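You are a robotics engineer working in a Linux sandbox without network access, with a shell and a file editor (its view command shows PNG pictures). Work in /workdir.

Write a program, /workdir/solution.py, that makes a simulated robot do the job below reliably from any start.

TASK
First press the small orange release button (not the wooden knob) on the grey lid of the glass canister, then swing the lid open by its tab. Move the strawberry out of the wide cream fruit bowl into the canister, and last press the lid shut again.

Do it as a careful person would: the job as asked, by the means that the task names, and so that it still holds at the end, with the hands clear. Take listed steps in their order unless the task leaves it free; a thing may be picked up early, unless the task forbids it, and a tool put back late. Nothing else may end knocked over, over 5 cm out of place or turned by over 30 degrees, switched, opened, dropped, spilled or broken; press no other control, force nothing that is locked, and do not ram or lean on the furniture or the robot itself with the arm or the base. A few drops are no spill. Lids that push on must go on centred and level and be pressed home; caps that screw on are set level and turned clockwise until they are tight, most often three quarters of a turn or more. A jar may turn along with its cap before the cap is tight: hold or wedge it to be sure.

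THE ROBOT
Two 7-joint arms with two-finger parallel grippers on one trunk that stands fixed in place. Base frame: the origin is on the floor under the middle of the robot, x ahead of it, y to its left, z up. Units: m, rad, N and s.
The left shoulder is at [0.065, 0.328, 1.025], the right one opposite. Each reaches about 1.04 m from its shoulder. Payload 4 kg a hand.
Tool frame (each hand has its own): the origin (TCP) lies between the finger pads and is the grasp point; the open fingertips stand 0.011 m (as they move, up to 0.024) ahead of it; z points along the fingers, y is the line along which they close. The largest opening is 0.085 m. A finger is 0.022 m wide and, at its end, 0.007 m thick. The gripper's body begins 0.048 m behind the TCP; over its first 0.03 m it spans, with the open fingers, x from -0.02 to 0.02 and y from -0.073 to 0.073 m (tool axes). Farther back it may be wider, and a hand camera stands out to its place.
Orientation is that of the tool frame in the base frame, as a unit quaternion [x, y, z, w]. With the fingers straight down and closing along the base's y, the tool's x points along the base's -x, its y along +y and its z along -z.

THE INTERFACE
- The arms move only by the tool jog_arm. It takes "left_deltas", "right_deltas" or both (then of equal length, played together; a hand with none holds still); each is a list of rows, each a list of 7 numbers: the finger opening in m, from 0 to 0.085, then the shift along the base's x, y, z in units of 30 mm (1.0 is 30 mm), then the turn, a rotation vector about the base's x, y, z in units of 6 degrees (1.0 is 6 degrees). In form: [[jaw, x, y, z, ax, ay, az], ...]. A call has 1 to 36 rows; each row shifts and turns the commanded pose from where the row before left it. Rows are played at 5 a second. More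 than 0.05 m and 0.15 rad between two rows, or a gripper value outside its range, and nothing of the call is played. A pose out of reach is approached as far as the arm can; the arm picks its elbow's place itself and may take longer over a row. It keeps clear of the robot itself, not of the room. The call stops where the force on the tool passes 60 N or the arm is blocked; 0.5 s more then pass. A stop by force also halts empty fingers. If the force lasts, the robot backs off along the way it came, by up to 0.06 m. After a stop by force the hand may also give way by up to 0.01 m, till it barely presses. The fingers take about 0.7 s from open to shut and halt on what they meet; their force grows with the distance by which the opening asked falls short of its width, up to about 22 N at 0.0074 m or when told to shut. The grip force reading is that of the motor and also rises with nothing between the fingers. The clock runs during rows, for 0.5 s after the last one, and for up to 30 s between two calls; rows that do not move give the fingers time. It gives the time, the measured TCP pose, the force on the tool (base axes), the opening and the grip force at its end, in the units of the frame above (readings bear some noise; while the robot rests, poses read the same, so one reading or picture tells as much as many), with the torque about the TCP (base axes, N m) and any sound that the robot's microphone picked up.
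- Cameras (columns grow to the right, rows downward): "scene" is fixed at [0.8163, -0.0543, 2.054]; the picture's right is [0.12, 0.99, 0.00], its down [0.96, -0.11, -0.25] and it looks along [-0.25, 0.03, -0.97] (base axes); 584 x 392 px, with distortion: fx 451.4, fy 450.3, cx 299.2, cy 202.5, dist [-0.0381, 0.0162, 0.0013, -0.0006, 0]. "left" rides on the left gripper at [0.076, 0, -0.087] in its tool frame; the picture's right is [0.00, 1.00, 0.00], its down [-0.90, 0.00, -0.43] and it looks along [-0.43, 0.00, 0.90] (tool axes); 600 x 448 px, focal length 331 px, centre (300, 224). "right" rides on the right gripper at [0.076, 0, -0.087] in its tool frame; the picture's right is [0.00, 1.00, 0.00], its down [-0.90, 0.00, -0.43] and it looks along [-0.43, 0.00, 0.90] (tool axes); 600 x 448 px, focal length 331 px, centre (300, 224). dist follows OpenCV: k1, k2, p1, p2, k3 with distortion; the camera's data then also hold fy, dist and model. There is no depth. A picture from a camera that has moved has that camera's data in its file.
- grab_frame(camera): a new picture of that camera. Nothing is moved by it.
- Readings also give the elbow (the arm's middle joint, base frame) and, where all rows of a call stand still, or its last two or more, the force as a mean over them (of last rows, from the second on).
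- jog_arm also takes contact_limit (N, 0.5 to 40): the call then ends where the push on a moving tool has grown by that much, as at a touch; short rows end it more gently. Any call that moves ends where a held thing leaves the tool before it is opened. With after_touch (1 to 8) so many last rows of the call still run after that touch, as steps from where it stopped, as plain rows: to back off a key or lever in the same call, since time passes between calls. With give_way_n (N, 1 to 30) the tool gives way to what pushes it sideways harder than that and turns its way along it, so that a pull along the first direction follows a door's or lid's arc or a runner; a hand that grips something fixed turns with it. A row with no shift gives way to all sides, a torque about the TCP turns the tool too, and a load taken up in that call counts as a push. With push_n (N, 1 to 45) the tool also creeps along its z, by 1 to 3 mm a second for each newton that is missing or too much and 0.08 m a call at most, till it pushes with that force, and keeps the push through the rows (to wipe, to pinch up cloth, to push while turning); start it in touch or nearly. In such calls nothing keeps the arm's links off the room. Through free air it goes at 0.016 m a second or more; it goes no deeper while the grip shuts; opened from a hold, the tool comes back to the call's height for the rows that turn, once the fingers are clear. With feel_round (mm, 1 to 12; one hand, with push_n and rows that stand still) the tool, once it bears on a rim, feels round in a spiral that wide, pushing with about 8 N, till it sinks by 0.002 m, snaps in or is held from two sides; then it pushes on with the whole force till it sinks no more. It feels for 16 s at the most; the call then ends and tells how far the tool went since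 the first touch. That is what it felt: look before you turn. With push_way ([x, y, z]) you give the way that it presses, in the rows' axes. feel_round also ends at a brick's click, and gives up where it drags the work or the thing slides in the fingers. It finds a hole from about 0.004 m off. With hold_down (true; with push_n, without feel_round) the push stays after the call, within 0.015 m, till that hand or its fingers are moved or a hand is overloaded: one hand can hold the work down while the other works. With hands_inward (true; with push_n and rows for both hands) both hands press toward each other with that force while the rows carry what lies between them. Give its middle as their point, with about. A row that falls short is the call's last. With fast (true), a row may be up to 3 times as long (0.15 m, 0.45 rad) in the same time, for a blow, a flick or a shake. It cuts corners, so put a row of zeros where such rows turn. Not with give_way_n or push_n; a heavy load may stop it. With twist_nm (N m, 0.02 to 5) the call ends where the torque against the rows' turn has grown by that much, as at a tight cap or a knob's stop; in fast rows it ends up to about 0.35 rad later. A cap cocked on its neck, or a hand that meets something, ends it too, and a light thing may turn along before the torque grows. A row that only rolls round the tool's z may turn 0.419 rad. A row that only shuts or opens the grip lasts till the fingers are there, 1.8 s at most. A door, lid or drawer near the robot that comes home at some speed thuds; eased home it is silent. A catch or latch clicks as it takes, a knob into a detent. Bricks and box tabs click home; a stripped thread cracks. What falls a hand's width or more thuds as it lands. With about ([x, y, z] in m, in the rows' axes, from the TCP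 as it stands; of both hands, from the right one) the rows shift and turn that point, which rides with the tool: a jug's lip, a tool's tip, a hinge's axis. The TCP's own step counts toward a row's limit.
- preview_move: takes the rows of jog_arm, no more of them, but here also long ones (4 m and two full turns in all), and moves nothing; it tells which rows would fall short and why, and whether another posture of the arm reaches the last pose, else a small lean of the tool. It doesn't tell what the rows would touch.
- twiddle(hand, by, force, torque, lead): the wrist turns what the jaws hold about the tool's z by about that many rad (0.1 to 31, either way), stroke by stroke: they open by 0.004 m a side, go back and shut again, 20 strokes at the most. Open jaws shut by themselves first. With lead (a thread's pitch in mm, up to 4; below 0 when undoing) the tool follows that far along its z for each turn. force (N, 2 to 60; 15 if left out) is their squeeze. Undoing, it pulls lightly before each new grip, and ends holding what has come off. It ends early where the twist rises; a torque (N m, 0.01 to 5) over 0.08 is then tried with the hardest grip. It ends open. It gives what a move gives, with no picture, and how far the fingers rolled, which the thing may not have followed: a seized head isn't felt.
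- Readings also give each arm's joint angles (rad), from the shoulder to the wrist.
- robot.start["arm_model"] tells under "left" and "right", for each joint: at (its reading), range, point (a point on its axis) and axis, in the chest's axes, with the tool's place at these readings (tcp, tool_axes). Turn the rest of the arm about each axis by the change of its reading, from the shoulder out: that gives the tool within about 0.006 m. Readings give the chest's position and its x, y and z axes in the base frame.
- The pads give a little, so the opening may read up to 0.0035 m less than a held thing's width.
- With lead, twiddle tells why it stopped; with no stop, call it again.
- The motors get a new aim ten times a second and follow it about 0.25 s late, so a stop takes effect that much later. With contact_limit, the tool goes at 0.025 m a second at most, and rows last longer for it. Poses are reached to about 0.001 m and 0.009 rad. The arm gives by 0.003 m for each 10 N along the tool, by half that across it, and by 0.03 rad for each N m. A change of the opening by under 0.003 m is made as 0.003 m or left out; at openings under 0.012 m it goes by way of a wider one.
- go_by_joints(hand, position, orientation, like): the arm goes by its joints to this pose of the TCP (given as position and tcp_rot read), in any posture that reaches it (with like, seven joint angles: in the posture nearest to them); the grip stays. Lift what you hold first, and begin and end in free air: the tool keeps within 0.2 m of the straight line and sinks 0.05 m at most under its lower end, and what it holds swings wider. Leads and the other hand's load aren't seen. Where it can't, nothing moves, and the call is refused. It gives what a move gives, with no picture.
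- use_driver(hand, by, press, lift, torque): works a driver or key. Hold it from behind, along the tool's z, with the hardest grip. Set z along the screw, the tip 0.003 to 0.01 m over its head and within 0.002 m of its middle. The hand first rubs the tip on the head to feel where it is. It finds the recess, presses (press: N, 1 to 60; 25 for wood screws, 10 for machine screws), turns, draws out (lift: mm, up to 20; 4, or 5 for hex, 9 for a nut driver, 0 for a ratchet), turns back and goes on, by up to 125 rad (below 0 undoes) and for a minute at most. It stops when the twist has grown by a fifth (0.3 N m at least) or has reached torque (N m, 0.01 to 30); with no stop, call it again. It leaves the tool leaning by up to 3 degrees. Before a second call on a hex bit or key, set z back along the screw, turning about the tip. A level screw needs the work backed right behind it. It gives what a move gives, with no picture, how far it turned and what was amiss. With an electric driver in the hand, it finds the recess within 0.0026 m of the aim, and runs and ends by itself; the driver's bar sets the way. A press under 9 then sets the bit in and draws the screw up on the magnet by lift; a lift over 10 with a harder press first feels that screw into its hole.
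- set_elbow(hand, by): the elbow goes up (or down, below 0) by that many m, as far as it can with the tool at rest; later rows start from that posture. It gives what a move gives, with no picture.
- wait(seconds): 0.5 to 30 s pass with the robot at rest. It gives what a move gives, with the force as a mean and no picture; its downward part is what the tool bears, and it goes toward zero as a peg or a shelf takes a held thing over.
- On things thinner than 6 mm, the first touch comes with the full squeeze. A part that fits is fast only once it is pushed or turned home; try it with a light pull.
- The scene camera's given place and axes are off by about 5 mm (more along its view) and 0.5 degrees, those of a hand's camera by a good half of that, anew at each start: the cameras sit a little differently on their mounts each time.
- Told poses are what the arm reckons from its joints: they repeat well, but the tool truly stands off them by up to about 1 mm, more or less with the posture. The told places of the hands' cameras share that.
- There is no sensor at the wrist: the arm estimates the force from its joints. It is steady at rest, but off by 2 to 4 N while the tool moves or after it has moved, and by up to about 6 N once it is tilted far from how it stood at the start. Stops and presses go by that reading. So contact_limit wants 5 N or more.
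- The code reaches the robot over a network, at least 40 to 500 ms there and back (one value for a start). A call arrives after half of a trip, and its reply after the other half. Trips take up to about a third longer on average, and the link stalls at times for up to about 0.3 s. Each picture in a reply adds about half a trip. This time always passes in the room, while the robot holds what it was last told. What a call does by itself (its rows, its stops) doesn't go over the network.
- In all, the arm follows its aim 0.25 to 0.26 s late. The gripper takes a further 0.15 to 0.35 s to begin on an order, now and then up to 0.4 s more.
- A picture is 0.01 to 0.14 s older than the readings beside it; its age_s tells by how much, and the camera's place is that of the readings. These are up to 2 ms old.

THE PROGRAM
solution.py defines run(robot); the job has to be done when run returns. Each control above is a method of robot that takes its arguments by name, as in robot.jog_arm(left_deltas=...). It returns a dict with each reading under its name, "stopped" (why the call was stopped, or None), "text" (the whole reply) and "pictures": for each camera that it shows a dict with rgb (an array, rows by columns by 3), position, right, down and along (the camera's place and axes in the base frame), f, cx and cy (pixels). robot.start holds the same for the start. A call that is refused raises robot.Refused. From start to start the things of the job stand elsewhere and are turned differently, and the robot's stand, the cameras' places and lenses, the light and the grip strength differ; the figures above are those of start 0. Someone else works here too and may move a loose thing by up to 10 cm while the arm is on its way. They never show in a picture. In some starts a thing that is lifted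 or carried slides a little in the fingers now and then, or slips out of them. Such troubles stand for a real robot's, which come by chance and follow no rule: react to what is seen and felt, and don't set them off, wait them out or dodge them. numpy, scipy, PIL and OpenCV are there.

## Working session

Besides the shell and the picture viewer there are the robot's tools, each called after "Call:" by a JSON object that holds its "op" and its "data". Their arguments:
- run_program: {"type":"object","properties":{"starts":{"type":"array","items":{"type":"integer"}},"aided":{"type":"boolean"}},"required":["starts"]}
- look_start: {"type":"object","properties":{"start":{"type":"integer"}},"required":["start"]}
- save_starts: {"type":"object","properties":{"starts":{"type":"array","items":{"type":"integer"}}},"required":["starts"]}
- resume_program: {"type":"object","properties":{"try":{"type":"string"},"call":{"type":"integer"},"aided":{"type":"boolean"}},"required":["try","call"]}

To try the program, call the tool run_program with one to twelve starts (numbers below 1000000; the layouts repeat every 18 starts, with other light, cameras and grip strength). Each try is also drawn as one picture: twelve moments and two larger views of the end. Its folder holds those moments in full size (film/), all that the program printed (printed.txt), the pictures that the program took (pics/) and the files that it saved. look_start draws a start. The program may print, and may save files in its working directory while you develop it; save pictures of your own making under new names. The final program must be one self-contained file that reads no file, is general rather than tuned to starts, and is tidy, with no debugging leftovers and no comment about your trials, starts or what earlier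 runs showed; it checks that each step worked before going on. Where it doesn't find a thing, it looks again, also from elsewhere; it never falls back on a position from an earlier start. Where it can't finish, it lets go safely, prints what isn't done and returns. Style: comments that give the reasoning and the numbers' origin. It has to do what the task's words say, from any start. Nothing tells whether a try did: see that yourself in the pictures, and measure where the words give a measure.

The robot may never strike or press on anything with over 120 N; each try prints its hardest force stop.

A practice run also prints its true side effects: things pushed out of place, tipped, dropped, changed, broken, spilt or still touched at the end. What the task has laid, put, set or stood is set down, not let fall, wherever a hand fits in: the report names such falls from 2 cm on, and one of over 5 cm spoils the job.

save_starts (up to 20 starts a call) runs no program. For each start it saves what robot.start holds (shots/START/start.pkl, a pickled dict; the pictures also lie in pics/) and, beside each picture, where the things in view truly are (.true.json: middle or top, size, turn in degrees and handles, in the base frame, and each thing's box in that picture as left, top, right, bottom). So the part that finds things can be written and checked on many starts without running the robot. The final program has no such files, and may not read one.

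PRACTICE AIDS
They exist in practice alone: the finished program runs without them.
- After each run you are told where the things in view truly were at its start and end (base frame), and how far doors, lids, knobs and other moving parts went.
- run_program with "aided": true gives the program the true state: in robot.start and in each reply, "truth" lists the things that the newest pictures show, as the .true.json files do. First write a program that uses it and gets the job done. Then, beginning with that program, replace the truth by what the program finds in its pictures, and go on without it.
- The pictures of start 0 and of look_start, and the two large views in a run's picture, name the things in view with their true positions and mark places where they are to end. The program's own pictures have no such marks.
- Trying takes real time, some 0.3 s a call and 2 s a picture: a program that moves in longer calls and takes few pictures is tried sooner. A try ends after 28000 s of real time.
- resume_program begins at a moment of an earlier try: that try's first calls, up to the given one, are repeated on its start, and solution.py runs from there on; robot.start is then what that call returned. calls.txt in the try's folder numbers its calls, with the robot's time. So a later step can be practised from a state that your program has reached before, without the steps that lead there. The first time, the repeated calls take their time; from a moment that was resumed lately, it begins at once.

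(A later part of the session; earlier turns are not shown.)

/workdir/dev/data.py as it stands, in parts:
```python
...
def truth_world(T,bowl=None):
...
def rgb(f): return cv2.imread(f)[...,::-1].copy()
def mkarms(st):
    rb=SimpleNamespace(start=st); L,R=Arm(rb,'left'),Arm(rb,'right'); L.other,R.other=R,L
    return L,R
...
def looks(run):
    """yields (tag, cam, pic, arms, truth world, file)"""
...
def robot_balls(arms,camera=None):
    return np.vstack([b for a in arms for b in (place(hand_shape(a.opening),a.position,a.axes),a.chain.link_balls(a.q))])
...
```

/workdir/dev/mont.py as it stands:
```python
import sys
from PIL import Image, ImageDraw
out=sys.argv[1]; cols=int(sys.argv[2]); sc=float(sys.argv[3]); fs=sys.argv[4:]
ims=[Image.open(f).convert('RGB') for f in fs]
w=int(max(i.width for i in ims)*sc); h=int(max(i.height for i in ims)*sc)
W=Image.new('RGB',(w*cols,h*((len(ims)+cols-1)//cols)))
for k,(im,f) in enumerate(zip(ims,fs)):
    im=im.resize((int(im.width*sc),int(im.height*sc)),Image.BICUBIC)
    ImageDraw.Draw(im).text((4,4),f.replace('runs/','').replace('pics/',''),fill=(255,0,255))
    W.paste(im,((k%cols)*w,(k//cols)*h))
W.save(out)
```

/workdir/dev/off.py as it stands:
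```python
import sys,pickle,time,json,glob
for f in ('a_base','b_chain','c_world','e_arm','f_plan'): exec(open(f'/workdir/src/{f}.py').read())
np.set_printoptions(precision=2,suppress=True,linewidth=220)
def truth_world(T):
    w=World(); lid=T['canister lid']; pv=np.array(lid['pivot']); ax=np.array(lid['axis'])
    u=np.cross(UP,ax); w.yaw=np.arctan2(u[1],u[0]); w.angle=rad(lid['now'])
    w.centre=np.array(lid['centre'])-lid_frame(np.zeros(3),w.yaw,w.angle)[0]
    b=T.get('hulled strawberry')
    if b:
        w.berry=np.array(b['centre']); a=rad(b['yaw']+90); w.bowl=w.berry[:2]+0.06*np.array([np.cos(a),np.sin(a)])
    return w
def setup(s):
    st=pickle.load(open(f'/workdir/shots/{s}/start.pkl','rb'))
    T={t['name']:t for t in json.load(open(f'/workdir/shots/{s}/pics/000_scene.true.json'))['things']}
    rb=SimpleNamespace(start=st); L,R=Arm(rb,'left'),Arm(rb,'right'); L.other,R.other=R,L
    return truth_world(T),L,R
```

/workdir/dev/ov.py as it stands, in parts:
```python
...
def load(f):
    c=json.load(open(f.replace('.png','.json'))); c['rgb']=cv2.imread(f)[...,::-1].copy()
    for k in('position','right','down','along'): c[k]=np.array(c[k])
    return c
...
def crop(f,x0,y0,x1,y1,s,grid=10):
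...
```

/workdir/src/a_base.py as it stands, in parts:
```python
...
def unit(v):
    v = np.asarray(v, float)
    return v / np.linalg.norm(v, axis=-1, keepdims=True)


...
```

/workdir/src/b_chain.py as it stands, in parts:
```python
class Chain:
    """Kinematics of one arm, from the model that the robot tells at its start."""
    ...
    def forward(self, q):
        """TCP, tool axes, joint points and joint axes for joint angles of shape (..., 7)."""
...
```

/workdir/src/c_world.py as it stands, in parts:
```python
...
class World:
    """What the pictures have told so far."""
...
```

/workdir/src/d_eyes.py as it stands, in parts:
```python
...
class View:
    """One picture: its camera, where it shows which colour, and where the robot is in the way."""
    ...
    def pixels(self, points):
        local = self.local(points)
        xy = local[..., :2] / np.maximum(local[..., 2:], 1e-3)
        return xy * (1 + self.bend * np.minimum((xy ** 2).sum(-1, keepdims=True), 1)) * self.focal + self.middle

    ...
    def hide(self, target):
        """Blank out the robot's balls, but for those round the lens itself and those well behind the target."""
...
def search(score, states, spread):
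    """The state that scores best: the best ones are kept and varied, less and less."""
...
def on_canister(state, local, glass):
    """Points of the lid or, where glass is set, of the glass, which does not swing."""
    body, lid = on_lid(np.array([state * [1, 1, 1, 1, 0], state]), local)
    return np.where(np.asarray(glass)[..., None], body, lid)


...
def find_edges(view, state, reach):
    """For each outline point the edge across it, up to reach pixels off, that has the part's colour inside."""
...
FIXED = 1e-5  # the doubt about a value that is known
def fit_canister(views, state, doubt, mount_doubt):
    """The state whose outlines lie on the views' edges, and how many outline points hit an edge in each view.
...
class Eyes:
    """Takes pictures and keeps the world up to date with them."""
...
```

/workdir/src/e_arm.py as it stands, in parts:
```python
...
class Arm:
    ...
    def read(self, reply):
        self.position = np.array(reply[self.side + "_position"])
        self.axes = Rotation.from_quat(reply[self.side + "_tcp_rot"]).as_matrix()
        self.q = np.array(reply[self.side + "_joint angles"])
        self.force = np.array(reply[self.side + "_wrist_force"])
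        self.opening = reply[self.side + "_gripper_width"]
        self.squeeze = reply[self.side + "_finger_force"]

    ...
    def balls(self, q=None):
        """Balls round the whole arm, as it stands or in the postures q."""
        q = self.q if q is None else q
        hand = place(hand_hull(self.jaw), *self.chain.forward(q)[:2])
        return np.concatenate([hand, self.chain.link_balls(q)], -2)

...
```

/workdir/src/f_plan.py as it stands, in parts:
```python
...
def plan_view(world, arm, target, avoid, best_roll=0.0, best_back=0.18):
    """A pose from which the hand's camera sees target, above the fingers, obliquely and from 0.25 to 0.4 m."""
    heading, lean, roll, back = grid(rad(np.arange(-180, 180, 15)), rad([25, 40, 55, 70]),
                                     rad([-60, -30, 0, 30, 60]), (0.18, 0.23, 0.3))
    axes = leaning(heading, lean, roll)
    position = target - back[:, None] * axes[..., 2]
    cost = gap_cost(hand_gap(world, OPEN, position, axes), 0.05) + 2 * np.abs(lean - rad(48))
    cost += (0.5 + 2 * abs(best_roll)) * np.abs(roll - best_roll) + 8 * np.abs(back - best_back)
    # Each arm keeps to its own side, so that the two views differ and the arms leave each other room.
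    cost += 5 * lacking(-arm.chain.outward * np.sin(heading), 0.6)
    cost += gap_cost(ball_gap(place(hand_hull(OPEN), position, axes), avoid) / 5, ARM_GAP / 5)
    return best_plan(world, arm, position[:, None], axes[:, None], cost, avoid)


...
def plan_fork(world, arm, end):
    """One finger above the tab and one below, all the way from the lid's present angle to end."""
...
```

Call:
{"op": "resume_program", "data": {"try": "020_start216", "call": 202, "aided": true}}

```text
start 216: the program ran to its end; ended at 304 s after 0 calls; force stops 0; side effects: canister lid is still touched; picture: runs/022_start216/film.png
truly, at the start (base frame, m): canister vent button middle [0.712, 0.076, 1.067], slid to -0.0 (shut 0.0, open 0.003); canister lid middle [0.675, 0.092, 1.055], turned to -0.0 degrees (shut 0.0, open 100.0); hulled strawberry middle [0.893, -0.045, 0.936], turned -135.0 degrees; vacuum canister middle [0.675, 0.093, 0.979], turned 12.0 degrees; canister pump middle [0.671, 0.108, 1.115], slid to -0.0 (shut 0.0, open 0.028)
truly, at the end (base frame, m): canister vent button middle [0.714, 0.075, 1.067], slid to -0.0 (shut 0.0, open 0.003); canister lid middle [0.676, 0.091, 1.055], turned to -0.0 degrees (shut 0.0, open 100.0); vacuum canister middle [0.676, 0.092, 0.979], turned 13.0 degrees; canister pump middle [0.672, 0.107, 1.115], slid to -0.0 (shut 0.0, open 0.028); stoneware fruit bowl middle [0.936, -0.087, 0.948], turned -135.0 degrees
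truly, parts that move: canister vent button slides from 0 (shut) to 3 (open) mm: -0 at the start, -0 to 3 on the way, -0 at the end; canister lid turns from 0 (shut) to 100 (open) degrees: -0 at the start, -0 to 96.9 on the way, -0 at the end; canister pump slides from 0 (shut) to 28 (open) mm: -0 at the start, -0 to -0 on the way, -0 at the end; island top drawer slides from 0 (shut) to 440 (open) mm: 0 at the start, 0 to 0 on the way, 0 at the end
clock: 303.6
left_position: [0.6363, 0.2348, 1.1791]
left_tcp_rot: [0.704, -0.54, 0.365, 0.281]
left_wrist_force: [1.4, 2.1, 2.4]
left_mean force: [2.89, 0.99, 2.16]
left_torque: [0.15, 0.25, -0.39]
left_gripper_width: 0.0852
left_finger_force: 0.0
left_joint angles: [-0.597, 0.621, -0.63, 1.094, -0.602, 1.367, 1.48]
left_elbow: [0.257, 0.471, 1.369]
right_position: [0.6624, 0.0459, 1.0896]
right_tcp_rot: [0.927, 0.249, 0.272, -0.072]
right_wrist_force: [0.4, -0.2, 1.9]
right_mean force: [-3.07, -4.36, 25.95]
right_torque: [-0.03, -0.11, 0.22]
right_gripper_width: 0.0
right_finger_force: 10.8
right_joint angles: [0.307, 0.635, -0.543, 1.065, 0.478, 0.967, -0.307]
right_elbow: [0.298, -0.2609, 1.3649]
right joints allow a turn about the tool's z of: [3.316, -3.665]
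chest position: [0.0, 0.0001, 1.0246]
chest axes: [[1.0, 0.0, 0.0001], [0.0, 1.0, 0.0], [-0.0001, 0.0, 1.0]]
heard: click
stops so far: 1
stopped in row 15 (right hand): the arm was blocked; the commanded pose is now the measured one
```

```bash
cd /workdir; cat > solution.py <<'E'
import numpy as np
def run(robot):
    def show(tag,r):
        print(tag, r['clock'], r['stopped'], 'F', r['right_wrist_force'], r.get('right_mean force'), 'T', r['right_torque'], r['right_position'], r['right_tcp_rot'], r['right_joint angles'])
    p0=np.array(robot.start['right_position'])
    def back(f):
        r=robot.jog_arm(right_deltas=[[0,0,0,(0.008+0.001*f)/0.03/4,0,0,0]]*4)
        d=(p0+[0,0,0.003]-np.array(r['right_position']))/0.03/4
        r=robot.jog_arm(right_deltas=[[0,*d.tolist(),0,0,0]]*4)
    for f,n,hold in ((15,15,False),(22,15,False),(26,15,False),(30,8,False),(30,15,False),(30,30,False),(30,15,True),(38,15,True),(45,15,True)):
        r=robot.jog_arm(right_deltas=[[0,0,0,0,0,0,0]]*n,push_n=f,push_way=[0,0,-1],hold_down=hold); show((f,n,hold),r)
        back(f)
E
```

```text
(no output)
```

Call:
{"op": "resume_program", "data": {"try": "020_start216", "call": 202}}

```text
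start 216: the program ran to its end; ended at 363 s after 27 calls; force stops 0; side effects: none; picture: runs/023_start216/film.png
truly, at the start (base frame, m): canister vent button middle [0.712, 0.076, 1.067], slid to -0.0 (shut 0.0, open 0.003); canister lid middle [0.675, 0.092, 1.055], turned to -0.0 degrees (shut 0.0, open 100.0); hulled strawberry middle [0.893, -0.045, 0.936], turned -135.0 degrees; vacuum canister middle [0.675, 0.093, 0.979], turned 12.0 degrees; canister pump middle [0.671, 0.108, 1.115], slid to -0.0 (shut 0.0, open 0.028)
truly, at the end (base frame, m): canister vent button middle [0.714, 0.075, 1.067], slid to -0.0 (shut 0.0, open 0.003); canister lid middle [0.676, 0.091, 1.055], turned to -0.0 degrees (shut 0.0, open 100.0); vacuum canister middle [0.676, 0.092, 0.979], turned 13.0 degrees; canister pump middle [0.673, 0.107, 1.115], slid to -0.0 (shut 0.0, open 0.028); stoneware fruit bowl middle [0.936, -0.087, 0.948], turned -135.0 degrees
truly, parts that move: canister vent button slides from 0 (shut) to 3 (open) mm: -0 at the start, -0 to -0 on the way, -0 at the end; canister lid turns from 0 (shut) to 100 (open) degrees: -0 at the start, -0 to -0 on the way, -0 at the end; canister pump slides from 0 (shut) to 28 (open) mm: -0 at the start, -0 to -0 on the way, -0 at the end
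(15, 15, False) 307.2 None F [-1.3, -2.9, 15.1] [-1.11, -2.48, 13.46] T [0.01, -0.07, 0.23] [0.6622, 0.0458, 1.0893] [0.925, 0.248, 0.28, -0.072] [0.305, 0.627, -0.538, 1.091, 0.485, 0.935, -0.318]
(22, 15, False) 313.5 None F [-0.3, -3.7, 21.3] [-0.01, -3.28, 17.53] T [0.17, -0.16, 0.24] [0.662, 0.0457, 1.0891] [0.923, 0.247, 0.285, -0.072] [0.307, 0.618, -0.525, 1.108, 0.482, 0.915, -0.321]
(26, 15, False) 319.8 None F [-2.6, -4.0, 25.5] [-1.21, -3.19, 20.82] T [0.0, -0.02, 0.28] [0.6615, 0.0459, 1.0889] [0.923, 0.246, 0.286, -0.076] [0.311, 0.613, -0.513, 1.115, 0.468, 0.904, -0.319]
(30, 8, False) 325.0 None F [-3.2, -4.3, 28.9] [-1.26, -2.8, 17.96] T [0.0, -0.05, 0.24] [0.6616, 0.046, 1.0889] [0.922, 0.246, 0.289, -0.075] [0.314, 0.609, -0.504, 1.124, 0.463, 0.89, -0.318]
(30, 15, False) 331.3 None F [-2.5, -6.5, 29.3] [-1.53, -5.52, 22.72] T [0.25, 0.01, 0.29] [0.6617, 0.046, 1.0887] [0.922, 0.246, 0.29, -0.075] [0.318, 0.606, -0.494, 1.127, 0.456, 0.887, -0.314]
(30, 30, False) 340.6 None F [-3.7, -4.7, 29.4] [-3.05, -4.31, 26.3] T [0.1, -0.13, 0.23] [0.662, 0.0454, 1.0886] [0.922, 0.245, 0.289, -0.075] [0.321, 0.606, -0.483, 1.126, 0.447, 0.887, -0.307]
(30, 15, True) 346.9 None F [-4.3, -5.1, 30.1] [-2.83, -4.17, 23.16] T [0.05, -0.05, 0.13] [0.6617, 0.0458, 1.0888] [0.922, 0.246, 0.289, -0.076] [0.326, 0.602, -0.475, 1.127, 0.438, 0.883, -0.305]
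(38, 15, True) 353.7 stopped in row 15 (right hand): the arm was blocked; the commanded pose is now the measured one F [0.9, -1.0, 0.0] [-4.91, -5.94, 27.4] T [0.25, -0.24, 0.05] [0.6615, 0.0455, 1.0891] [0.921, 0.245, 0.294, -0.077] [0.33, 0.59, -0.459, 1.148, 0.429, 0.859, -0.305]
(45, 15, True) 360.6 stopped in row 15 (right hand): the arm was blocked; the commanded pose is now the measured one F [2.8, -0.1, 0.7] [-3.38, -5.54, 31.22] T [-0.05, -0.16, 0.14] [0.662, 0.0451, 1.0887] [0.911, 0.243, 0.323, -0.081] [0.339, 0.553, -0.421, 1.241, 0.438, 0.738, -0.333]
```

```bash
cd /workdir; cat > dev/t_tau.py <<'E'
exec(open('/workdir/dev/off.py').read())
import re
for d in sorted(glob.glob('/workdir/runs/019*')+glob.glob('/workdir/runs/020*')):
    L=pickle.load(open(d+'/looks.pkl','rb')); st=pickle.load(open(d+'/start.pkl','rb'))
    last=0
    for line in open(d+'/log.txt'):
        m=re.match(r'  S canister (\d+)',line)
        if m: last=int(m.group(1))
        m=re.match(r'press (\d+)',line); b='blocked' in line and line.startswith('TROUBLE')
        if m or b:
            f=int(m.group(1)) if m else 30
            if f==16: continue
            A=L[last-1]['arms']
            side=[s for s in A if A[s]['jaw']==0][0]
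            ch=Chain(st,side); q=A[side]['q']; tcp,tool,pts,ax=ch.forward(q); tip=tcp+tool[:,2]*0.024
            tau=np.cross(ax,tip-pts)@np.array([0,0,-f])
            print(d[-3:],side[0],f,'BLOCKED' if b else '       ','tau',tau.round(1),'q',q.round(2),'lean',round(np.degrees(np.arccos(-tool[2,2]))))
E
python3 dev/t_tau.py
```

```text
213 r 38         tau [ 0.  23.3  5.8 13.5  9.4  0.4  0. ] q [-0.05  0.64  0.03  1.13  2.22 -1.3  -1.53] lean 50
213 l 30         tau [ 0.  18.7  5.3 12.7  3.2  3.7  0. ] q [ 0.22  0.68 -0.53  0.9  -0.02  1.23  0.73] lean 30
215 r 38         tau [ 0.  25.5  1.  20.6  1.2  8.9 -0. ] q [ 0.58  0.33 -0.06  1.66 -0.32  0.3   0.41] lean 50
215 l 30         tau [ 0.  14.6  1.6 10.4  4.8 -0.5 -0. ] q [-0.02  0.33  0.02  1.4   2.61 -1.32 -1.68] lean 30
216 l 38         tau [ 0.  24.   1.  19.8  3.2 -5.4  0. ] q [ 0.16  0.26  0.01  1.75  2.37 -0.41 -2.16] lean 50
216 r 30 BLOCKED tau [ 0.  21.1  3.3 13.4 -1.2  4.8 -0. ] q [ 0.32  0.67 -0.56  0.92  0.47  1.11 -0.27] lean 30
216 r 30 BLOCKED tau [ 0.  19.1  6.2 14.2  2.7  5.4 -0. ] q [ 0.08  0.64 -0.6   1.11 -0.01  0.86  0.58] lean 40
216 l 45         tau [ 0.  30.4  0.9 16.8 -6.5  3.3  0. ] q [ 0.4   0.67 -0.51  0.93  0.77  1.36 -1.11] lean 30
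217 l 38         tau [ 0.  12.4  8.8 11.3  9.2 -1.   0. ] q [-0.27  0.58 -0.68  1.39 -0.54  1.27  1.68] lean 50
217 r 30         tau [ 0.  11.2  4.9 13.1  2.   4.3 -0. ] q [-0.3   0.4  -0.93  1.47  0.07  0.96  0.51] lean 30
218 l 38         tau [ 0.  21.3  3.1 13.8 -8.8 -1.4 -0. ] q [ 0.27  0.44 -0.96  1.7   1.33  1.15 -1.71] lean 50
218 r 30         tau [ 0.  13.5  5.1 12.9  2.6  4.  -0. ] q [-0.25  0.46 -0.78  1.34  0.02  1.03  0.63] lean 30
219 l 38         tau [ 0.  25.4  1.3 20.2  2.7  6.5 -0. ] q [ 0.45  0.34 -0.03  1.65 -0.66  0.39  0.83] lean 50
219 r 30         tau [ 0.  13.5  5.4 11.5  4.2  2.3 -0. ] q [-0.3   0.52 -0.67  1.22 -0.14  1.23  1.08] lean 30
220 l 38         tau [ 0.  22.3 10.8 14.5  8.8  2.1  0. ] q [ 0.    0.8  -0.53  0.92 -0.47  1.2   1.35] lean 50
220 r 30         tau [ 0.  16.7  1.2 13.1  3.2  3.3 -0. ] q [ 0.31  0.3  -0.04  1.44 -0.38  1.02  0.84] lean 30
221 l 38         tau [ 0.  22.9 -0.3 19.3 -1.1  7.8  0. ] q [ 0.45  0.23  0.04  1.66  0.17  0.58 -0.26] lean 40
221 r 30         tau [ 0.  19.2  5.  13.3  2.2  4.4 -0. ] q [ 0.16  0.65 -0.55  0.96  0.08  1.13  0.5 ] lean 30
222 r 38         tau [ 0.  13.9  9.9 10.5 10.1  2.9  0. ] q [-0.46  0.64 -0.55  1.39  2.37 -1.28 -1.3 ] lean 60
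222 l 30         tau [ 0.  16.6  5.7 11.4  4.3  2.4 -0. ] q [ 0.11  0.66 -0.56  0.95 -0.13  1.35  1.06] lean 30
223 r 38         tau [ 0.  19.5 10.2 15.5  7.8  2.4 -0. ] q [-0.5   0.66 -0.62  1.22 -0.48  0.98  1.31] lean 50
223 r 30         tau [ 0.  20.2  1.2 11.7 -4.1  2.7 -0. ] q [ 0.23  0.63 -0.55  0.99  0.75  1.29 -1.01] lean 30
224 r 38         tau [ 0.  11.4  8.4 10.9  9.2  1.4  0. ] q [-0.59  0.55 -0.69  1.43  2.58 -1.29 -1.43] lean 50
224 l 30         tau [ 0.  19.3  6.5 13.7  3.9  4.5  0. ] q [ 0.21  0.7  -0.55  0.98 -0.14  1.01  0.8 ] lean 40
225 l 38         tau [ 0.   1.7  6.5 13.7  7.7  0.1  0. ] q [-1.02  0.38 -1.17  1.85 -0.6   0.91  1.56] lean 50
225 r 30         tau [ 0.  16.5  2.1 11.6  4.5  1.7 -0. ] q [ 0.44  0.41 -0.03  1.28 -0.48  1.24  1.22] lean 30
226 r 38         tau [ 0.  20.7 10.5 13.9  9.   1.5 -0. ] q [-0.35  0.76 -0.54  1.   -0.5   1.22  1.42] lean 50
226 l 30         tau [ 0.  20.3  5.2 12.6  3.2  3.8  0. ] q [ 0.32  0.78 -0.48  0.7  -0.    1.31  0.7 ] lean 30
227 r 38         tau [ 0.  21.9  1.1 18.6  3.6  5.9  0. ] q [ 0.26  0.22 -0.05  1.67 -0.48  0.67  0.77] lean 40
227 l 30         tau [ 0.  15.1  5.6 11.1  4.4  2.1 -0. ] q [-0.03  0.6  -0.59  1.05 -0.15  1.34  1.14] lean 30
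```

```bash
cd /workdir; python3 - <<'P'
import pickle,glob
for d in sorted(glob.glob('/workdir/runs/020*')):
    L=pickle.load(open(d+'/looks.pkl','rb'))
    out=[]
    for k,l in enumerate(L):
        for t in l['truth']:
            if 'straw' in t['name']:
                o=(t['centre'],t['size'],t.get('yaw'),t.get('tilt'))
                if not out or out[-1][1:]!=o: out.append((k,)+o)
    print(d[-3:],out[0],'...',out[-1]); 
    if d[-3:] in('222','219'): print(*out,sep='\n')
P
grep -n -E " (24[0-9]|25[0-9])\.[0-9] s" runs/020_start222/calls.txt
```

```text
216 (0, [0.893, -0.045, 0.936], [0.029, 0.029, 0.033], -135.0, 0) ... (57, [0.685, 0.105, 0.934], [0.029, 0.029, 0.033], -115.0, 0)
217 (0, [0.834, 0.15, 0.936], [0.029, 0.029, 0.033], -90.0, 0) ... (51, [0.519, -0.015, 0.935], [0.029, 0.029, 0.033], -160.0, 43)
218 (0, [0.8, 0.007, 0.936], [0.029, 0.029, 0.033], -90.0, 0) ... (51, [0.56, -0.021, 0.935], [0.029, 0.029, 0.033], -164.0, 43)
219 (0, [0.728, 0.163, 0.936], [0.029, 0.029, 0.033], -45.0, 0) ... (72, [0.612, -0.091, 0.935], [0.029, 0.029, 0.033], -142.0, 43)
(0, [0.728, 0.163, 0.936], [0.029, 0.029, 0.033], -45.0, 0)
(40, [0.537, -0.131, 1.232], [0.029, 0.029, 0.033], -30.0, 10)
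(47, [0.598, -0.097, 1.087], [0.029, 0.029, 0.033], -137.0, 31)
(50, [0.602, -0.095, 1.061], [0.029, 0.029, 0.033], -137.0, 31)
(54, [0.612, -0.092, 0.935], [0.029, 0.029, 0.033], -142.0, 43)
(72, [0.612, -0.091, 0.935], [0.029, 0.029, 0.033], -142.0, 43)
220 (0, [0.821, 0.1, 0.936], [0.029, 0.029, 0.033], -90.0, 0) ... (54, [0.592, -0.096, 0.932], [0.029, 0.029, 0.033], 10.0, 93)
221 (0, [0.87, -0.049, 0.936], [0.029, 0.029, 0.033], -135.0, 0) ... (57, [0.646, 0.083, 0.934], [0.029, 0.029, 0.033], -63.0, 0)
222 (0, [0.701, 0.135, 0.936], [0.029, 0.029, 0.033], -45.0, 0) ... (64, [0.557, -0.097, 0.93], [0.029, 0.029, 0.033], -114.0, 116)
(0, [0.701, 0.135, 0.936], [0.029, 0.029, 0.033], -45.0, 0)
(53, [0.697, 0.139, 1.014], [0.029, 0.029, 0.033], -45.0, 0)
(57, [0.569, -0.062, 1.087], [0.029, 0.029, 0.033], 44.0, 12)
(60, [0.571, -0.064, 1.06], [0.029, 0.029, 0.033], 44.0, 12)
(64, [0.557, -0.097, 0.93], [0.029, 0.029, 0.033], -114.0, 116)
223 (0, [0.885, 0.175, 0.936], [0.029, 0.029, 0.033], -45.0, 0) ... (51, [0.707, -0.171, 0.934], [0.029, 0.029, 0.033], -76.0, 0)
224 (0, [0.801, 0.189, 0.936], [0.029, 0.029, 0.033], -45.0, 0) ... (51, [0.585, -0.164, 0.935], [0.029, 0.029, 0.033], -143.0, 65)
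225 (0, [0.913, -0.135, 0.936], [0.029, 0.029, 0.033], -135.0, 0) ... (51, [0.501, 0.09, 0.935], [0.029, 0.029, 0.033], 170.0, 43)
226 (0, [0.737, 0.171, 0.936], [0.029, 0.029, 0.033], -45.0, 0) ... (51, [0.666, -0.154, 0.934], [0.029, 0.029, 0.033], -74.0, 0)
227 (0, [0.789, 0.05, 0.936], [0.029, 0.029, 0.033], -90.0, 0) ... (66, [0.556, -0.017, 0.936], [0.029, 0.029, 0.033], -58.0, 43)
118:118 240.5 s grab_frame
119:119 243.2 s jog_arm
120:120 243.7 s grab_frame
121:121 244.3 s grab_frame
122:122 244.9 s grab_frame
123:123 248.0 s jog_arm
124:124 251.1 s jog_arm
125:125 253.7 s jog_arm
126:126 256.1 s go_by_joints
127:127 258.5 s go_by_joints
```

```bash
cd /workdir; cat > dev/t_grip.py <<'E'
exec(open('/workdir/dev/off.py').read())
import re
for d in sorted(glob.glob('/workdir/runs/019*')+glob.glob('/workdir/runs/020*')):
    L=pickle.load(open(d+'/looks.pkl','rb')); st=pickle.load(open(d+'/start.pkl','rb'))
    last=0; txt=open(d+'/log.txt').read()
    sq=[float(x) for x in re.findall(r'^in hand.* 0\.02\d* ([\d.]+)$',txt,re.M)]+[float(x) for x in re.findall(r'^in \[.* ([\d.]+)$',txt,re.M)]+[float(x) for x in re.findall(r'^grip \S+ \S+ ([\d.]+)',txt,re.M)]
    for line in txt.splitlines():
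        m=re.match(r'  S berry (\d+).*berry (\[[^\]]*\])$',line)
        if m: last=int(m.group(1)); e=m.group(2)
        if line.startswith('grip') or (line.startswith('TROUBLE') and 'row 2' in line):
            A=L[last-1]['arms']; side=[s for s in A if abs(A[s]['jaw']-0.052)<1e-6][0]; a=A[side]
            T=[t for l in L[:last] for t in l['truth'] if 'straw' in t['name']][-1]
            y=a['axes'][:,1]; z=a['axes'][:,2]
            at=a['position']-0.03*unit(UP-z)
            print(d[-3:],side[0],'closing',round((np.degrees(np.arctan2(y[1],y[0]))-T['yaw'])%180),'tilt',round(np.degrees(y[2])),'lean',round(np.degrees(np.arccos(-z[2]))),'berry in tool',(1000*(np.array(T['centre'])-at)@a['axes']).round(1),'sq',round(np.mean([s for s in sq if s>0]),2),line[:7],e, L[last-1]['pic'] and last)
E
python3 dev/t_grip.py; ls runs/020_start222/pics | grep png | sed -n 38,60p | tr '\n' ' '
```

```text
213 l closing 0 tilt 0 lean 43 berry in tool [ 0.3 -1.7 20.1] sq 1.03 grip 0. [-1.3 -2.1  0.6] 40
215 r closing 45 tilt 0 lean 25 berry in tool [ 0.6 -3.1 15.4] sq 1.58 grip 0. [ 1.2 -2.7 -1.2] 40
216 r closing 86 tilt 0 lean 47 berry in tool [ 1.   1.5 20. ] sq 1.33 grip 0. [-2.7 -0.4 -0.3] 46
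217 l closing 150 tilt 0 lean 25 berry in tool [ 0.3  0.9 15.8] sq 1.42 grip 0. [ 1.8 -0.1 -0.8] 40
218 r closing 23 tilt 0 lean 27 berry in tool [ 0.8 -0.8 16.5] sq 1.88 grip 0. [ 0.4 -0.6 -0.3] 40
219 r closing 165 tilt 0 lean 30 berry in tool [-0.3 -1.8 16.1] sq 2.12 grip 0. [ 2.3 -1.2 -1.5] 40
220 l closing 180 tilt 0 lean 25 berry in tool [ 0.3  0.5 15.8] sq 2.05 grip 0. [ 1.  -0.  -0.4] 43
221 r closing 46 tilt 0 lean 32 berry in tool [ 0.5 -0.3 16.6] sq 1.58 grip 0. [ 1.1 -0.5 -1.2] 46
222 l closing 142 tilt 0 lean 7 berry in tool [-3.1  0.8 17. ] sq 0.68 TROUBLE [3.  1.1 0.3] 40
222 l closing 90 tilt 0 lean 10 berry in tool [-2.5  1.5 16.2] sq 0.68 grip 0. [ 3.  -2.1  0.3] 53
223 l closing 142 tilt 0 lean 30 berry in tool [ 0.2  2.2 17. ] sq 1.42 grip 0. [-0.5  1.3 -0.5] 40
224 l closing 127 tilt 0 lean 20 berry in tool [-1.1 -0.1 15.5] sq 1.58 grip 0. [ 2.7  0.2 -0.7] 40
225 r closing 75 tilt 0 lean 35 berry in tool [-0.   0.8 17.1] sq 1.82 grip 0. [-0.1 -0.4 -1. ] 40
226 l closing 105 tilt 0 lean 10 berry in tool [-2.4  0.2 16.7] sq 0.92 grip 0. [ 2.5 -1.1  0.7] 40
227 l closing 150 tilt 0 lean 30 berry in tool [-0.9  0.9 16.2] sq 1.62 grip 0. [ 0.7 -0.7  0.1] 46
143_scene.png 144_left.png 145_right.png 147_scene.png 148_left.png 149_right.png 158_scene.png 159_left.png 160_right.png 161_left.png 162_scene.png 163_left.png 164_right.png 168_scene.png 169_left.png 170_right.png 172_scene.png 173_left.png 174_right.png 178_left.png 179_scene.png 180_left.png 181_right.png 
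```

```bash
cd /workdir; python3 - <<'P'
from PIL import Image
import glob
fs=['runs/020_start222/pics/149_right.png','runs/020_start222/pics/148_left.png','runs/020_start222/pics/173_left.png','runs/020_start222/pics/178_left.png']
import numpy as np
fs=fs[1:]+sorted(glob.glob('runs/020_start216/pics/*_right.png'))[13:16]
W=Image.new('RGB',(1200,800))
for k,f in enumerate(fs):
    im=Image.open(f).convert('RGB'); a=np.asarray(im).astype(int); m=(a[...,0]>1.8*a[...,1])&(a[...,0]>70)&(a[...,1]<1.4*a[...,2]+10)
    y,x=np.median(np.argwhere(m),0).astype(int) if m.any() else (224,300)
    W.paste(im.crop((x-70,y-70,x+70,y+70)).resize((400,400),Image.BICUBIC),(k%3*400,k//3*400)); print(f,x,y)
W.save('/tmp/m.png')
P
```

```text
runs/020_start222/pics/148_left.png 297 252
runs/020_start222/pics/173_left.png 297 255
runs/020_start222/pics/178_left.png 296 282
runs/020_start216/pics/132_right.png 305 237
runs/020_start216/pics/136_right.png 314 146
runs/020_start216/pics/141_right.png 301 254
```

View /tmp/m.png

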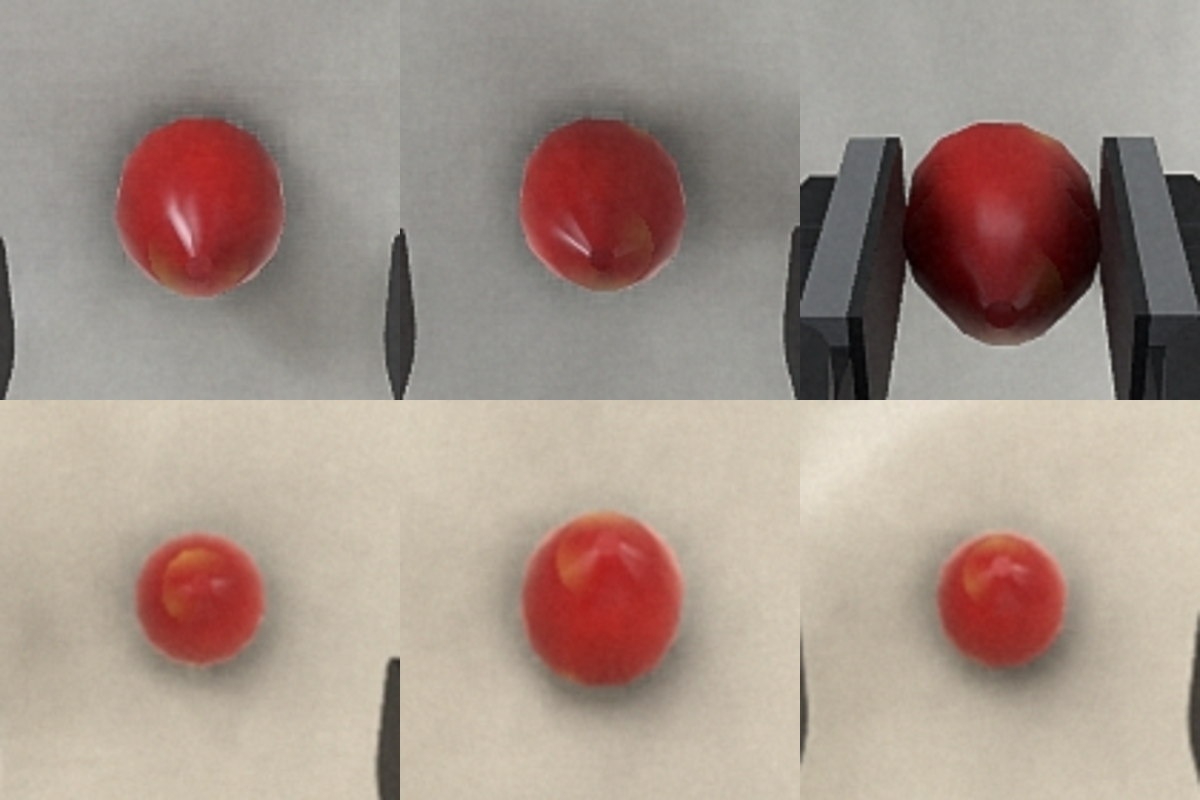

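```bash
cd /workdir; python3 - <<'P'
import glob,re
for d in sorted(glob.glob('/workdir/runs/019*')+glob.glob('/workdir/runs/020*')):
    t=open(d+'/log.txt').read().splitlines()
    rows=[]
    for k,l in enumerate(t):
        m=re.match(r'fit (\[.*?\]) (\[.*?\])',l)
        if m:
            h,p=eval(m.group(1)),eval(m.group(2)); rows.append((sum(h),round(sum(h)/sum(p),2),h,re.search(r'ERR.*',t[k+2]).group(0)))
    print(d[-3:],min(rows),'| worst ratio',min(r[1] for r in rows), [l for l in t if l.startswith(('MOVED','LOST'))], 'peak',max(float(x) for x in re.findall(r'load (\S+)','\n'.join(t))))
P
```

```text
213 (161, 0.78, [56, 0, 105], 'ERR [-0.9 -2.4 -0.5] 0.1 -0.2') | worst ratio 0.74 [] peak 6.0
215 (41, 0.59, [5, 32, 4], 'ERR [ 1.3 -1.6 -2.4] 0.0 -3.1') | worst ratio 0.59 [] peak 7.2
216 (219, 0.88, [54, 165, 0], 'ERR [ 0.1 -1.4 -1.4] 0.2 -0.0') | worst ratio 0.77 ['MOVED [54.204 22.199  0.   ]'] peak 9.1
217 (51, 0.7, [0, 1, 50], 'ERR [-0.6  1.9 -1.9] 0.6 -1.2') | worst ratio 0.7 [] peak 6.8
218 (198, 0.89, [40, 149, 9], 'ERR [-0.  -1.9 -1.4] 0.0 0.0') | worst ratio 0.77 [] peak 8.4
219 (158, 0.52, [50, 86, 22], 'ERR [ 0.7  0.1 -2.6] 0.3 -0.2') | worst ratio 0.52 [] peak 11.5
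220 (148, 0.69, [46, 32, 70], 'ERR [-0.1  0.7 -1.6] 0.3 -0.4') | worst ratio 0.69 [] peak 8.9
221 (196, 0.74, [37, 117, 42], 'ERR [ 0.8  1.1 -2.4] 0.0 -0.3') | worst ratio 0.74 ['MOVED [ 15.333 -66.818   0.   ]'] peak 11.0
222 (163, 0.89, [14, 3, 146], 'ERR [-0.  -0.8 -0.9] 0.1 -0.2') | worst ratio 0.71 [] peak 4.8
223 (165, 0.81, [52, 0, 113], 'ERR [-0.3  0.9 -1.7] -0.1 -0.2') | worst ratio 0.72 [] peak 6.2
224 (234, 0.79, [52, 39, 143], 'ERR [ 1.7  1.1 -1.8] -0.4 -0.0') | worst ratio 0.79 [] peak 11.0
225 (148, 0.87, [0, 145, 3], 'ERR [ 0.6 -0.2 -2.1] 0.2 -0.3') | worst ratio 0.69 [] peak 8.4
226 (177, 0.86, [53, 0, 124], 'ERR [-0.   0.5 -0.5] 0.0 -0.1') | worst ratio 0.68 [] peak 8.8
227 (138, 0.61, [35, 11, 92], 'ERR [ 0.3 -0.6 -1. ] -0.2 -1.0') | worst ratio 0.57 ['MOVED [72.721 22.742  0.   ]'] peak 11.1
```

```bash
cd /workdir; ls dev; cat dev/t_plan*.py 2>/dev/null | head -60
```

```text
aided.py
build.sh
data.py
debug.py
e1.py
e2.py
e3.py
e4.py
e5.py
e6.py
e7.py
e8.py
e9.py
geo.py
kin.py
lib.py
m0.png
m1.png
mont.py
off.py
ov.py
shape.py
start.py
t.py
t2.py
t_grip.py
t_tau.py
tab.py
unl.py
wire.py
z.png
```

```bash
cd /workdir; for r in 019_start215 020_start217; do grep -A2 -E "^fit \[(5, 32, 4|0, 1, 50)\]" runs/$r/log.txt | cut -c1-100; done; python3 - <<'P'
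import glob,subprocess
fs=[]
for r,n in (('019_start215',50),('020_start217',50)):
    f=[x for x in sorted(glob.glob(f'/workdir/runs/{r}/pics/*.png')) if '/000_' not in x]
    fs+=f[n-3:n]
subprocess.run(['python3','dev/mont.py','/tmp/m.png','3','0.7']+fs)
P
```

```text
fit [5, 32, 4] [8, 55, 7]
bowl score 0.82 0.81
  S canister 50 [0.561 0.146 1.053] [106.8  93.6] bowl [ 0.866 -0.141] berry [ 0.822 -0.101  0.935] 
fit [0, 1, 50] [0, 4, 69]
bowl score 1.48 1.47
  S canister 50 [ 0.522 -0.013  1.054] [-48.1  95. ] bowl [0.891 0.151] berry [0.836 0.15  0.935] ER
```

View /tmp/m.png

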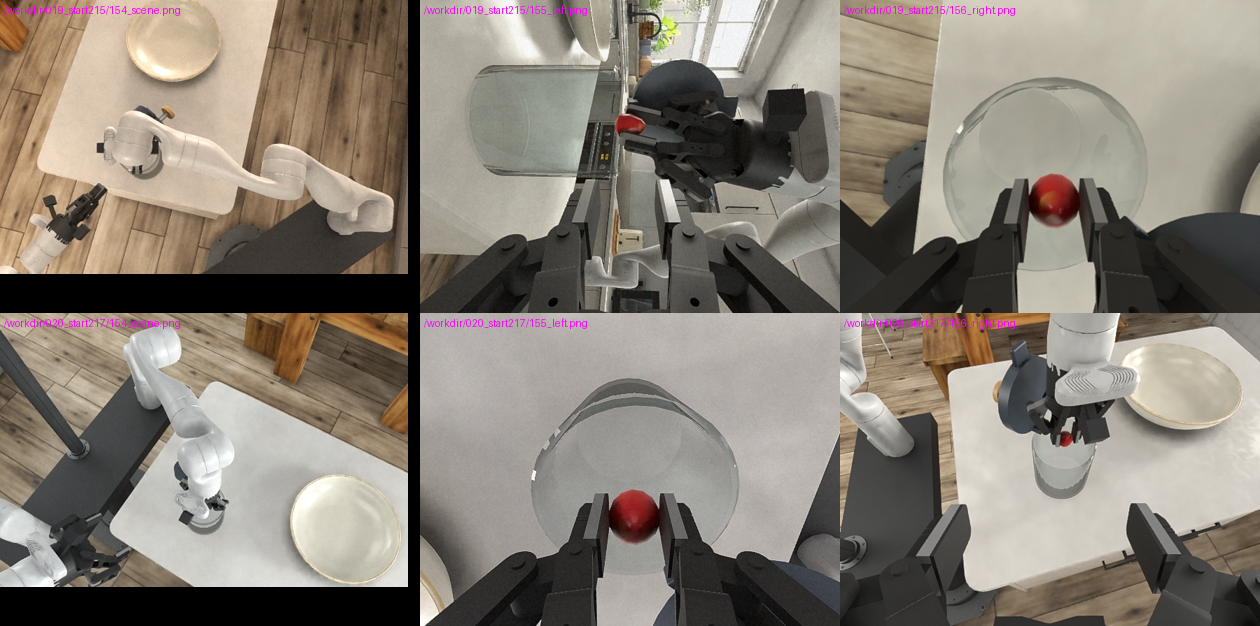

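```bash
cd /workdir; cat > dev/replay.py <<'E'
# canister looks of the logged runs, rebuilt
import re
exec(open('/workdir/dev/data.py').read())
def log(*a): pass
Eyes.report=lambda s,t:None
def canister_looks(d):
    L=pickle.load(open(d+'/looks.pkl','rb')); st=pickle.load(open(d+'/start.pkl','rb'))
    fs=[f for f in sorted(glob.glob(d+'/pics/*.png')) if '/000_' not in f]
    for m in re.finditer(r'^fit (\[.*?\]) .*\n.*\n  S canister (\d+)',open(d+'/log.txt').read(),re.M):
        n=int(m.group(2)); arms=mkarms(st)
        for a in arms:
            for k,v in L[n-1]['arms'][a.side].items(): setattr(a,k,v)
        mk=lambda n=n,arms=arms:[View(l['cam'],dict(l['pic'],rgb=rgb(f)),l['mount'],robot_balls(arms)) for l,f in zip(L[n-3:n],fs[n-3:n])]
        T={t['name']:t for l in L[:n] for t in l['truth']}
        yield n,sum(eval(m.group(1))),mk,L[n-1]['state'],arms,(truth_world(T) if 'canister lid' in T else None)
E
cat > dev/t_glass.py <<'E'
exec(open('/workdir/dev/replay.py').read())
rng=np.random.default_rng(0)
def counts(views,fit):
    out=np.zeros(4,int)
    for v in views:
        v=copy.copy(v); v.mount=v.mount+fit.mounts[v.camera]
        e=find_edges(v,fit.state,2); miss=((v.pixels(on_canister(fit.state,e.local,e.glass))-e.pixels)*e.normals).sum(-1)
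        hit=(abs(miss)<1)&(e.weight>0.5)
        out+=[(hit&~e.glass).sum(),(~e.glass).sum(),(hit&e.glass).sum(),e.glass.sum()]
    return out
for d in sorted(glob.glob('/workdir/runs/019*')+glob.glob('/workdir/runs/020*')):
    for n,h,mk,state,arms,tw in sorted(canister_looks(d),key=lambda x:x[1])[:2]:
        views=mk()
        for v in views: v.hide(state[:3])
        o=[]
        for k in range(4):
            a=rng.uniform(0,6.3); s=state+(k>0)*np.array([*(rng.uniform(0.03,0.1)*np.array([np.cos(a),np.sin(a)])),0,rng.normal(0,0.2),0])
            fit=fit_canister(views,s,[0.01,0.01,FIXED,0.05,0.05],0.1)
            o.append(f"{counts(views,fit)} {round(1000*np.linalg.norm(fit.state[:2]-state[:2]))}")
        print(d[-3:],n,' | '.join(o),flush=True)
E
timeout 550 python3 dev/t_glass.py
```

```text
213 44 [158 207  68 135] 1 | [  6 205   0 137] 88 | [  8 223   0 104] 81 | [  2 205  11 137] 100
213 47 [168 233  51 167] 1 | [ 14 220   2 123] 89 | [  3 199  10 135] 46 | [ 11 227   1 139] 72
215 50 [ 36  71  79 174] 0 | [  1 169  11 150] 79 | [  0  60  21 134] 54 | [  7  81  22 139] 51
215 47 [ 52  94  89 177] 1 | [ 14 128   8 188] 54 | [  0  87   6 157] 51 | [  3 171   8 171] 43
216 50 [221 248  62 115] 1 | [  0 182  12 116] 95 | [ 15 239  13 118] 31 | [ 11 244  11 110] 50
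216 31 [197 269  61 147] 3 | [ 17 226   5 136] 44 | [  3 231   6 165] 93 | [  1 246   9 171] 65
217 50 [ 50  73  96 142] 2 | [  0  33   0 143] 99 | [  4 154   1 139] 56 | [  0 102   2 146] 58
217 47 [ 84  93  67 152] 1 | [  4 237   1 153] 91 | [  0  41   5 157] 93 | [  4 115   3 152] 26
218 50 [169 222  65 151] 0 | [  6 234   8 162] 85 | [  2 204   6 175] 68 | [ 43 209   3 164] 22
218 44 [209 244  55  92] 1 | [  5 248   0  35] 78 | [  8 223   2  85] 39 | [ 12 242   8  93] 53
219 31 [145 297 106 158] 1 | [  1 245  24 170] 95 | [  1 280   6 192] 46 | [  7 225   3 127] 81
219 53 [159 222  57 133] 1 | [  4 209   1  76] 103 | [  1 178   7 105] 56 | [  4 246   5 163] 58
220 53 [132 211  47 137] 0 | [  7 253   2 151] 24 | [  0 200   3 179] 76 | [  2 263   3 171] 103
220 47 [144 171  72 138] 0 | [  3 172   2 138] 70 | [  3 207   3 140] 50 | [  0 155   1 128] 95
221 56 [132 264  69 120] 0 | [  2 287   0 114] 96 | [  6 204   2  64] 85 | [  1 246   0  74] 91
221 53 [188 260  71 129] 1 | [  8 318   2 163] 54 | [  8 313   3 133] 79 | [ 12 266   0 123] 68
222 63 [160 184  61 105] 0 | [  0 229   6 139] 95 | [  3 128   5 111] 50 | [  6 121   8 111] 74
222 70 [152 207  62 109] 1 | [  7 212   3  92] 30 | [ 11 272  10 124] 56 | [  4 237   7 105] 92
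223 44 [163 203  89 122] 1 | [ 12 190   1 129] 88 | [ 35 197   7 124] 20 | [  5 238   2 123] 85
223 47 [182 236  49 120] 0 | [ 38 236   0 117] 21 | [  4 197   1  59] 105 | [  7 244   6 167] 98
224 50 [230 298  78 154] 0 | [  9 322   2 112] 33 | [ 14 300   6 106] 46 | [  4 273   5 143] 60
224 44 [239 264  79 113] 1 | [  5 228   5  94] 87 | [  6 269   2  90] 46 | [  0 212   1 123] 64
225 50 [131 170  52 130] 0 | [  2 172   0 118] 47 | [  0 134   4 116] 100 | [  2 191   5  95] 99
225 47 [144 203  59 136] 1 | [  8 247  11 137] 99 | [  1 224   5 135] 83 | [  4 260   4 127] 56
226 44 [180 205  55 134] 1 | [ 43 201  11 133] 16 | [  1 175   2 135] 92 | [ 12 202   4 134] 35
226 50 [155 253  42 114] 0 | [  0 158   4 170] 104 | [  5 234   4  93] 50 | [  3 325   1 102] 72
227 56 [124 221  37 102] 1 | [  0 234   9 161] 70 | [ 12 213   5 110] 41 | [  2 154   2  96] 42
227 50 [147 235  78 108] 1 | [  0 239   0 119] 68 | [  2 243   6 114] 94 | [ 32 228   1 106] 38
```

```bash
cd /workdir; cat > dev/t_view.py <<'E'
exec(open('/workdir/dev/off.py').read())
d='/workdir/runs/020_start216'
L=pickle.load(open(d+'/looks.pkl','rb')); st=pickle.load(open(d+'/start.pkl','rb'))
rb=SimpleNamespace(start=st); A=Arm(rb,'left'),Arm(rb,'right'); A[0].other,A[1].other=A[::-1]
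for a in A:
    for k,v in L[62]['arms'][a.side].items(): setattr(a,k,v)
    print(a.side,a.position,a.jaw)
w=World(); w.state=L[63]['state']; w.bowl=L[63]['bowl']
for a in A:
    p=plan_fork(w,a,rad(2.6)); print(a.side,p and (p.cost,p.position[0],p.position[-1]))
    if p:
        busy=a.balls(p.q).reshape(-1,4)
        for av in (np.vstack([busy,a.balls()]),busy,a.balls()):
            v=plan_view(w,a.other,w.middle,av); print('  view',v and (v.cost,v.position[0]))
E
python3 dev/t_view.py
```

```text
left [0.56 0.23 1.21] 0.085
right [0.66 0.07 1.1 ] 0.03200000000000001
left (np.float64(0.4458996076742991), array([0.59, 0.16, 1.23]), array([ 0.63, -0.03,  1.06]))
  view None
  view None
  view (np.float64(0.42449143518589033), array([0.61, 0.03, 1.24]))
right (np.float64(1.1117861344794058), array([0.59, 0.17, 1.25]), array([ 0.65, -0.05,  1.06]))
  view (np.float64(1.462077724116773), array([0.61, 0.34, 1.19]))
  view (np.float64(1.462077724116773), array([0.61, 0.34, 1.19]))
  view (np.float64(0.3460778427642749), array([0.56, 0.23, 1.21]))
```

```bash
cd /workdir; sed -i 's/(0.18, 0.23, 0.3))/(0.18, 0.23, 0.3, 0.4))/' src/f_plan.py; python3 dev/t_view.py; cat dev/t2.py | head -70
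```

```text
left [0.56 0.23 1.21] 0.085
right [0.66 0.07 1.1 ] 0.03200000000000001
left (np.float64(0.4458996076742991), array([0.59, 0.16, 1.23]), array([ 0.63, -0.03,  1.06]))
  view (np.float64(2.4910545690239894), array([ 0.58, -0.19,  1.34]))
  view (np.float64(2.4910545690239894), array([ 0.58, -0.19,  1.34]))
  view (np.float64(0.42449143518589033), array([0.61, 0.03, 1.24]))
right (np.float64(1.1117861344794058), array([0.59, 0.17, 1.25]), array([ 0.65, -0.05,  1.06]))
  view (np.float64(1.462077724116773), array([0.61, 0.34, 1.19]))
  view (np.float64(1.462077724116773), array([0.61, 0.34, 1.19]))
  view (np.float64(0.3460778427642749), array([0.56, 0.23, 1.21]))
exec(open('dev/off.py').read())
w,L,R=setup(17)
Lk=pickle.load(open('runs/018_start17/looks.pkl','rb'))[-1]
w=truth_world({t['name']:t for l in pickle.load(open('runs/018_start17/looks.pkl','rb')) for t in l['truth']})
for a in (L,R): a.q=Lk['arms'][a.side]['q']; a.jaw=Lk['arms'][a.side]['jaw']
for a in (L,R):
    p=plan_fork(w,a,WIDE_OPEN)
    if not p: continue
    print(a.side,p.cost,p.q[0],p.position[0]); r=plan_route(w,a,p.q[0]); print(r)
    for via in r:
        hops = int(np.abs(via - a.q).max() / 0.6) + 1
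        for q in np.linspace(a.q, via, hops + 1)[1:]:
            print(q,a.chain.forward(q)[0],'wrist',a.chain.forward(q)[2][5],'gap',ball_gap(a.balls(q),a.other.balls()).round(3),ball_gap(a.balls(q),np.array([[*a.other.chain.shoulder,0.05]])).round(3))
        a.q=via
```

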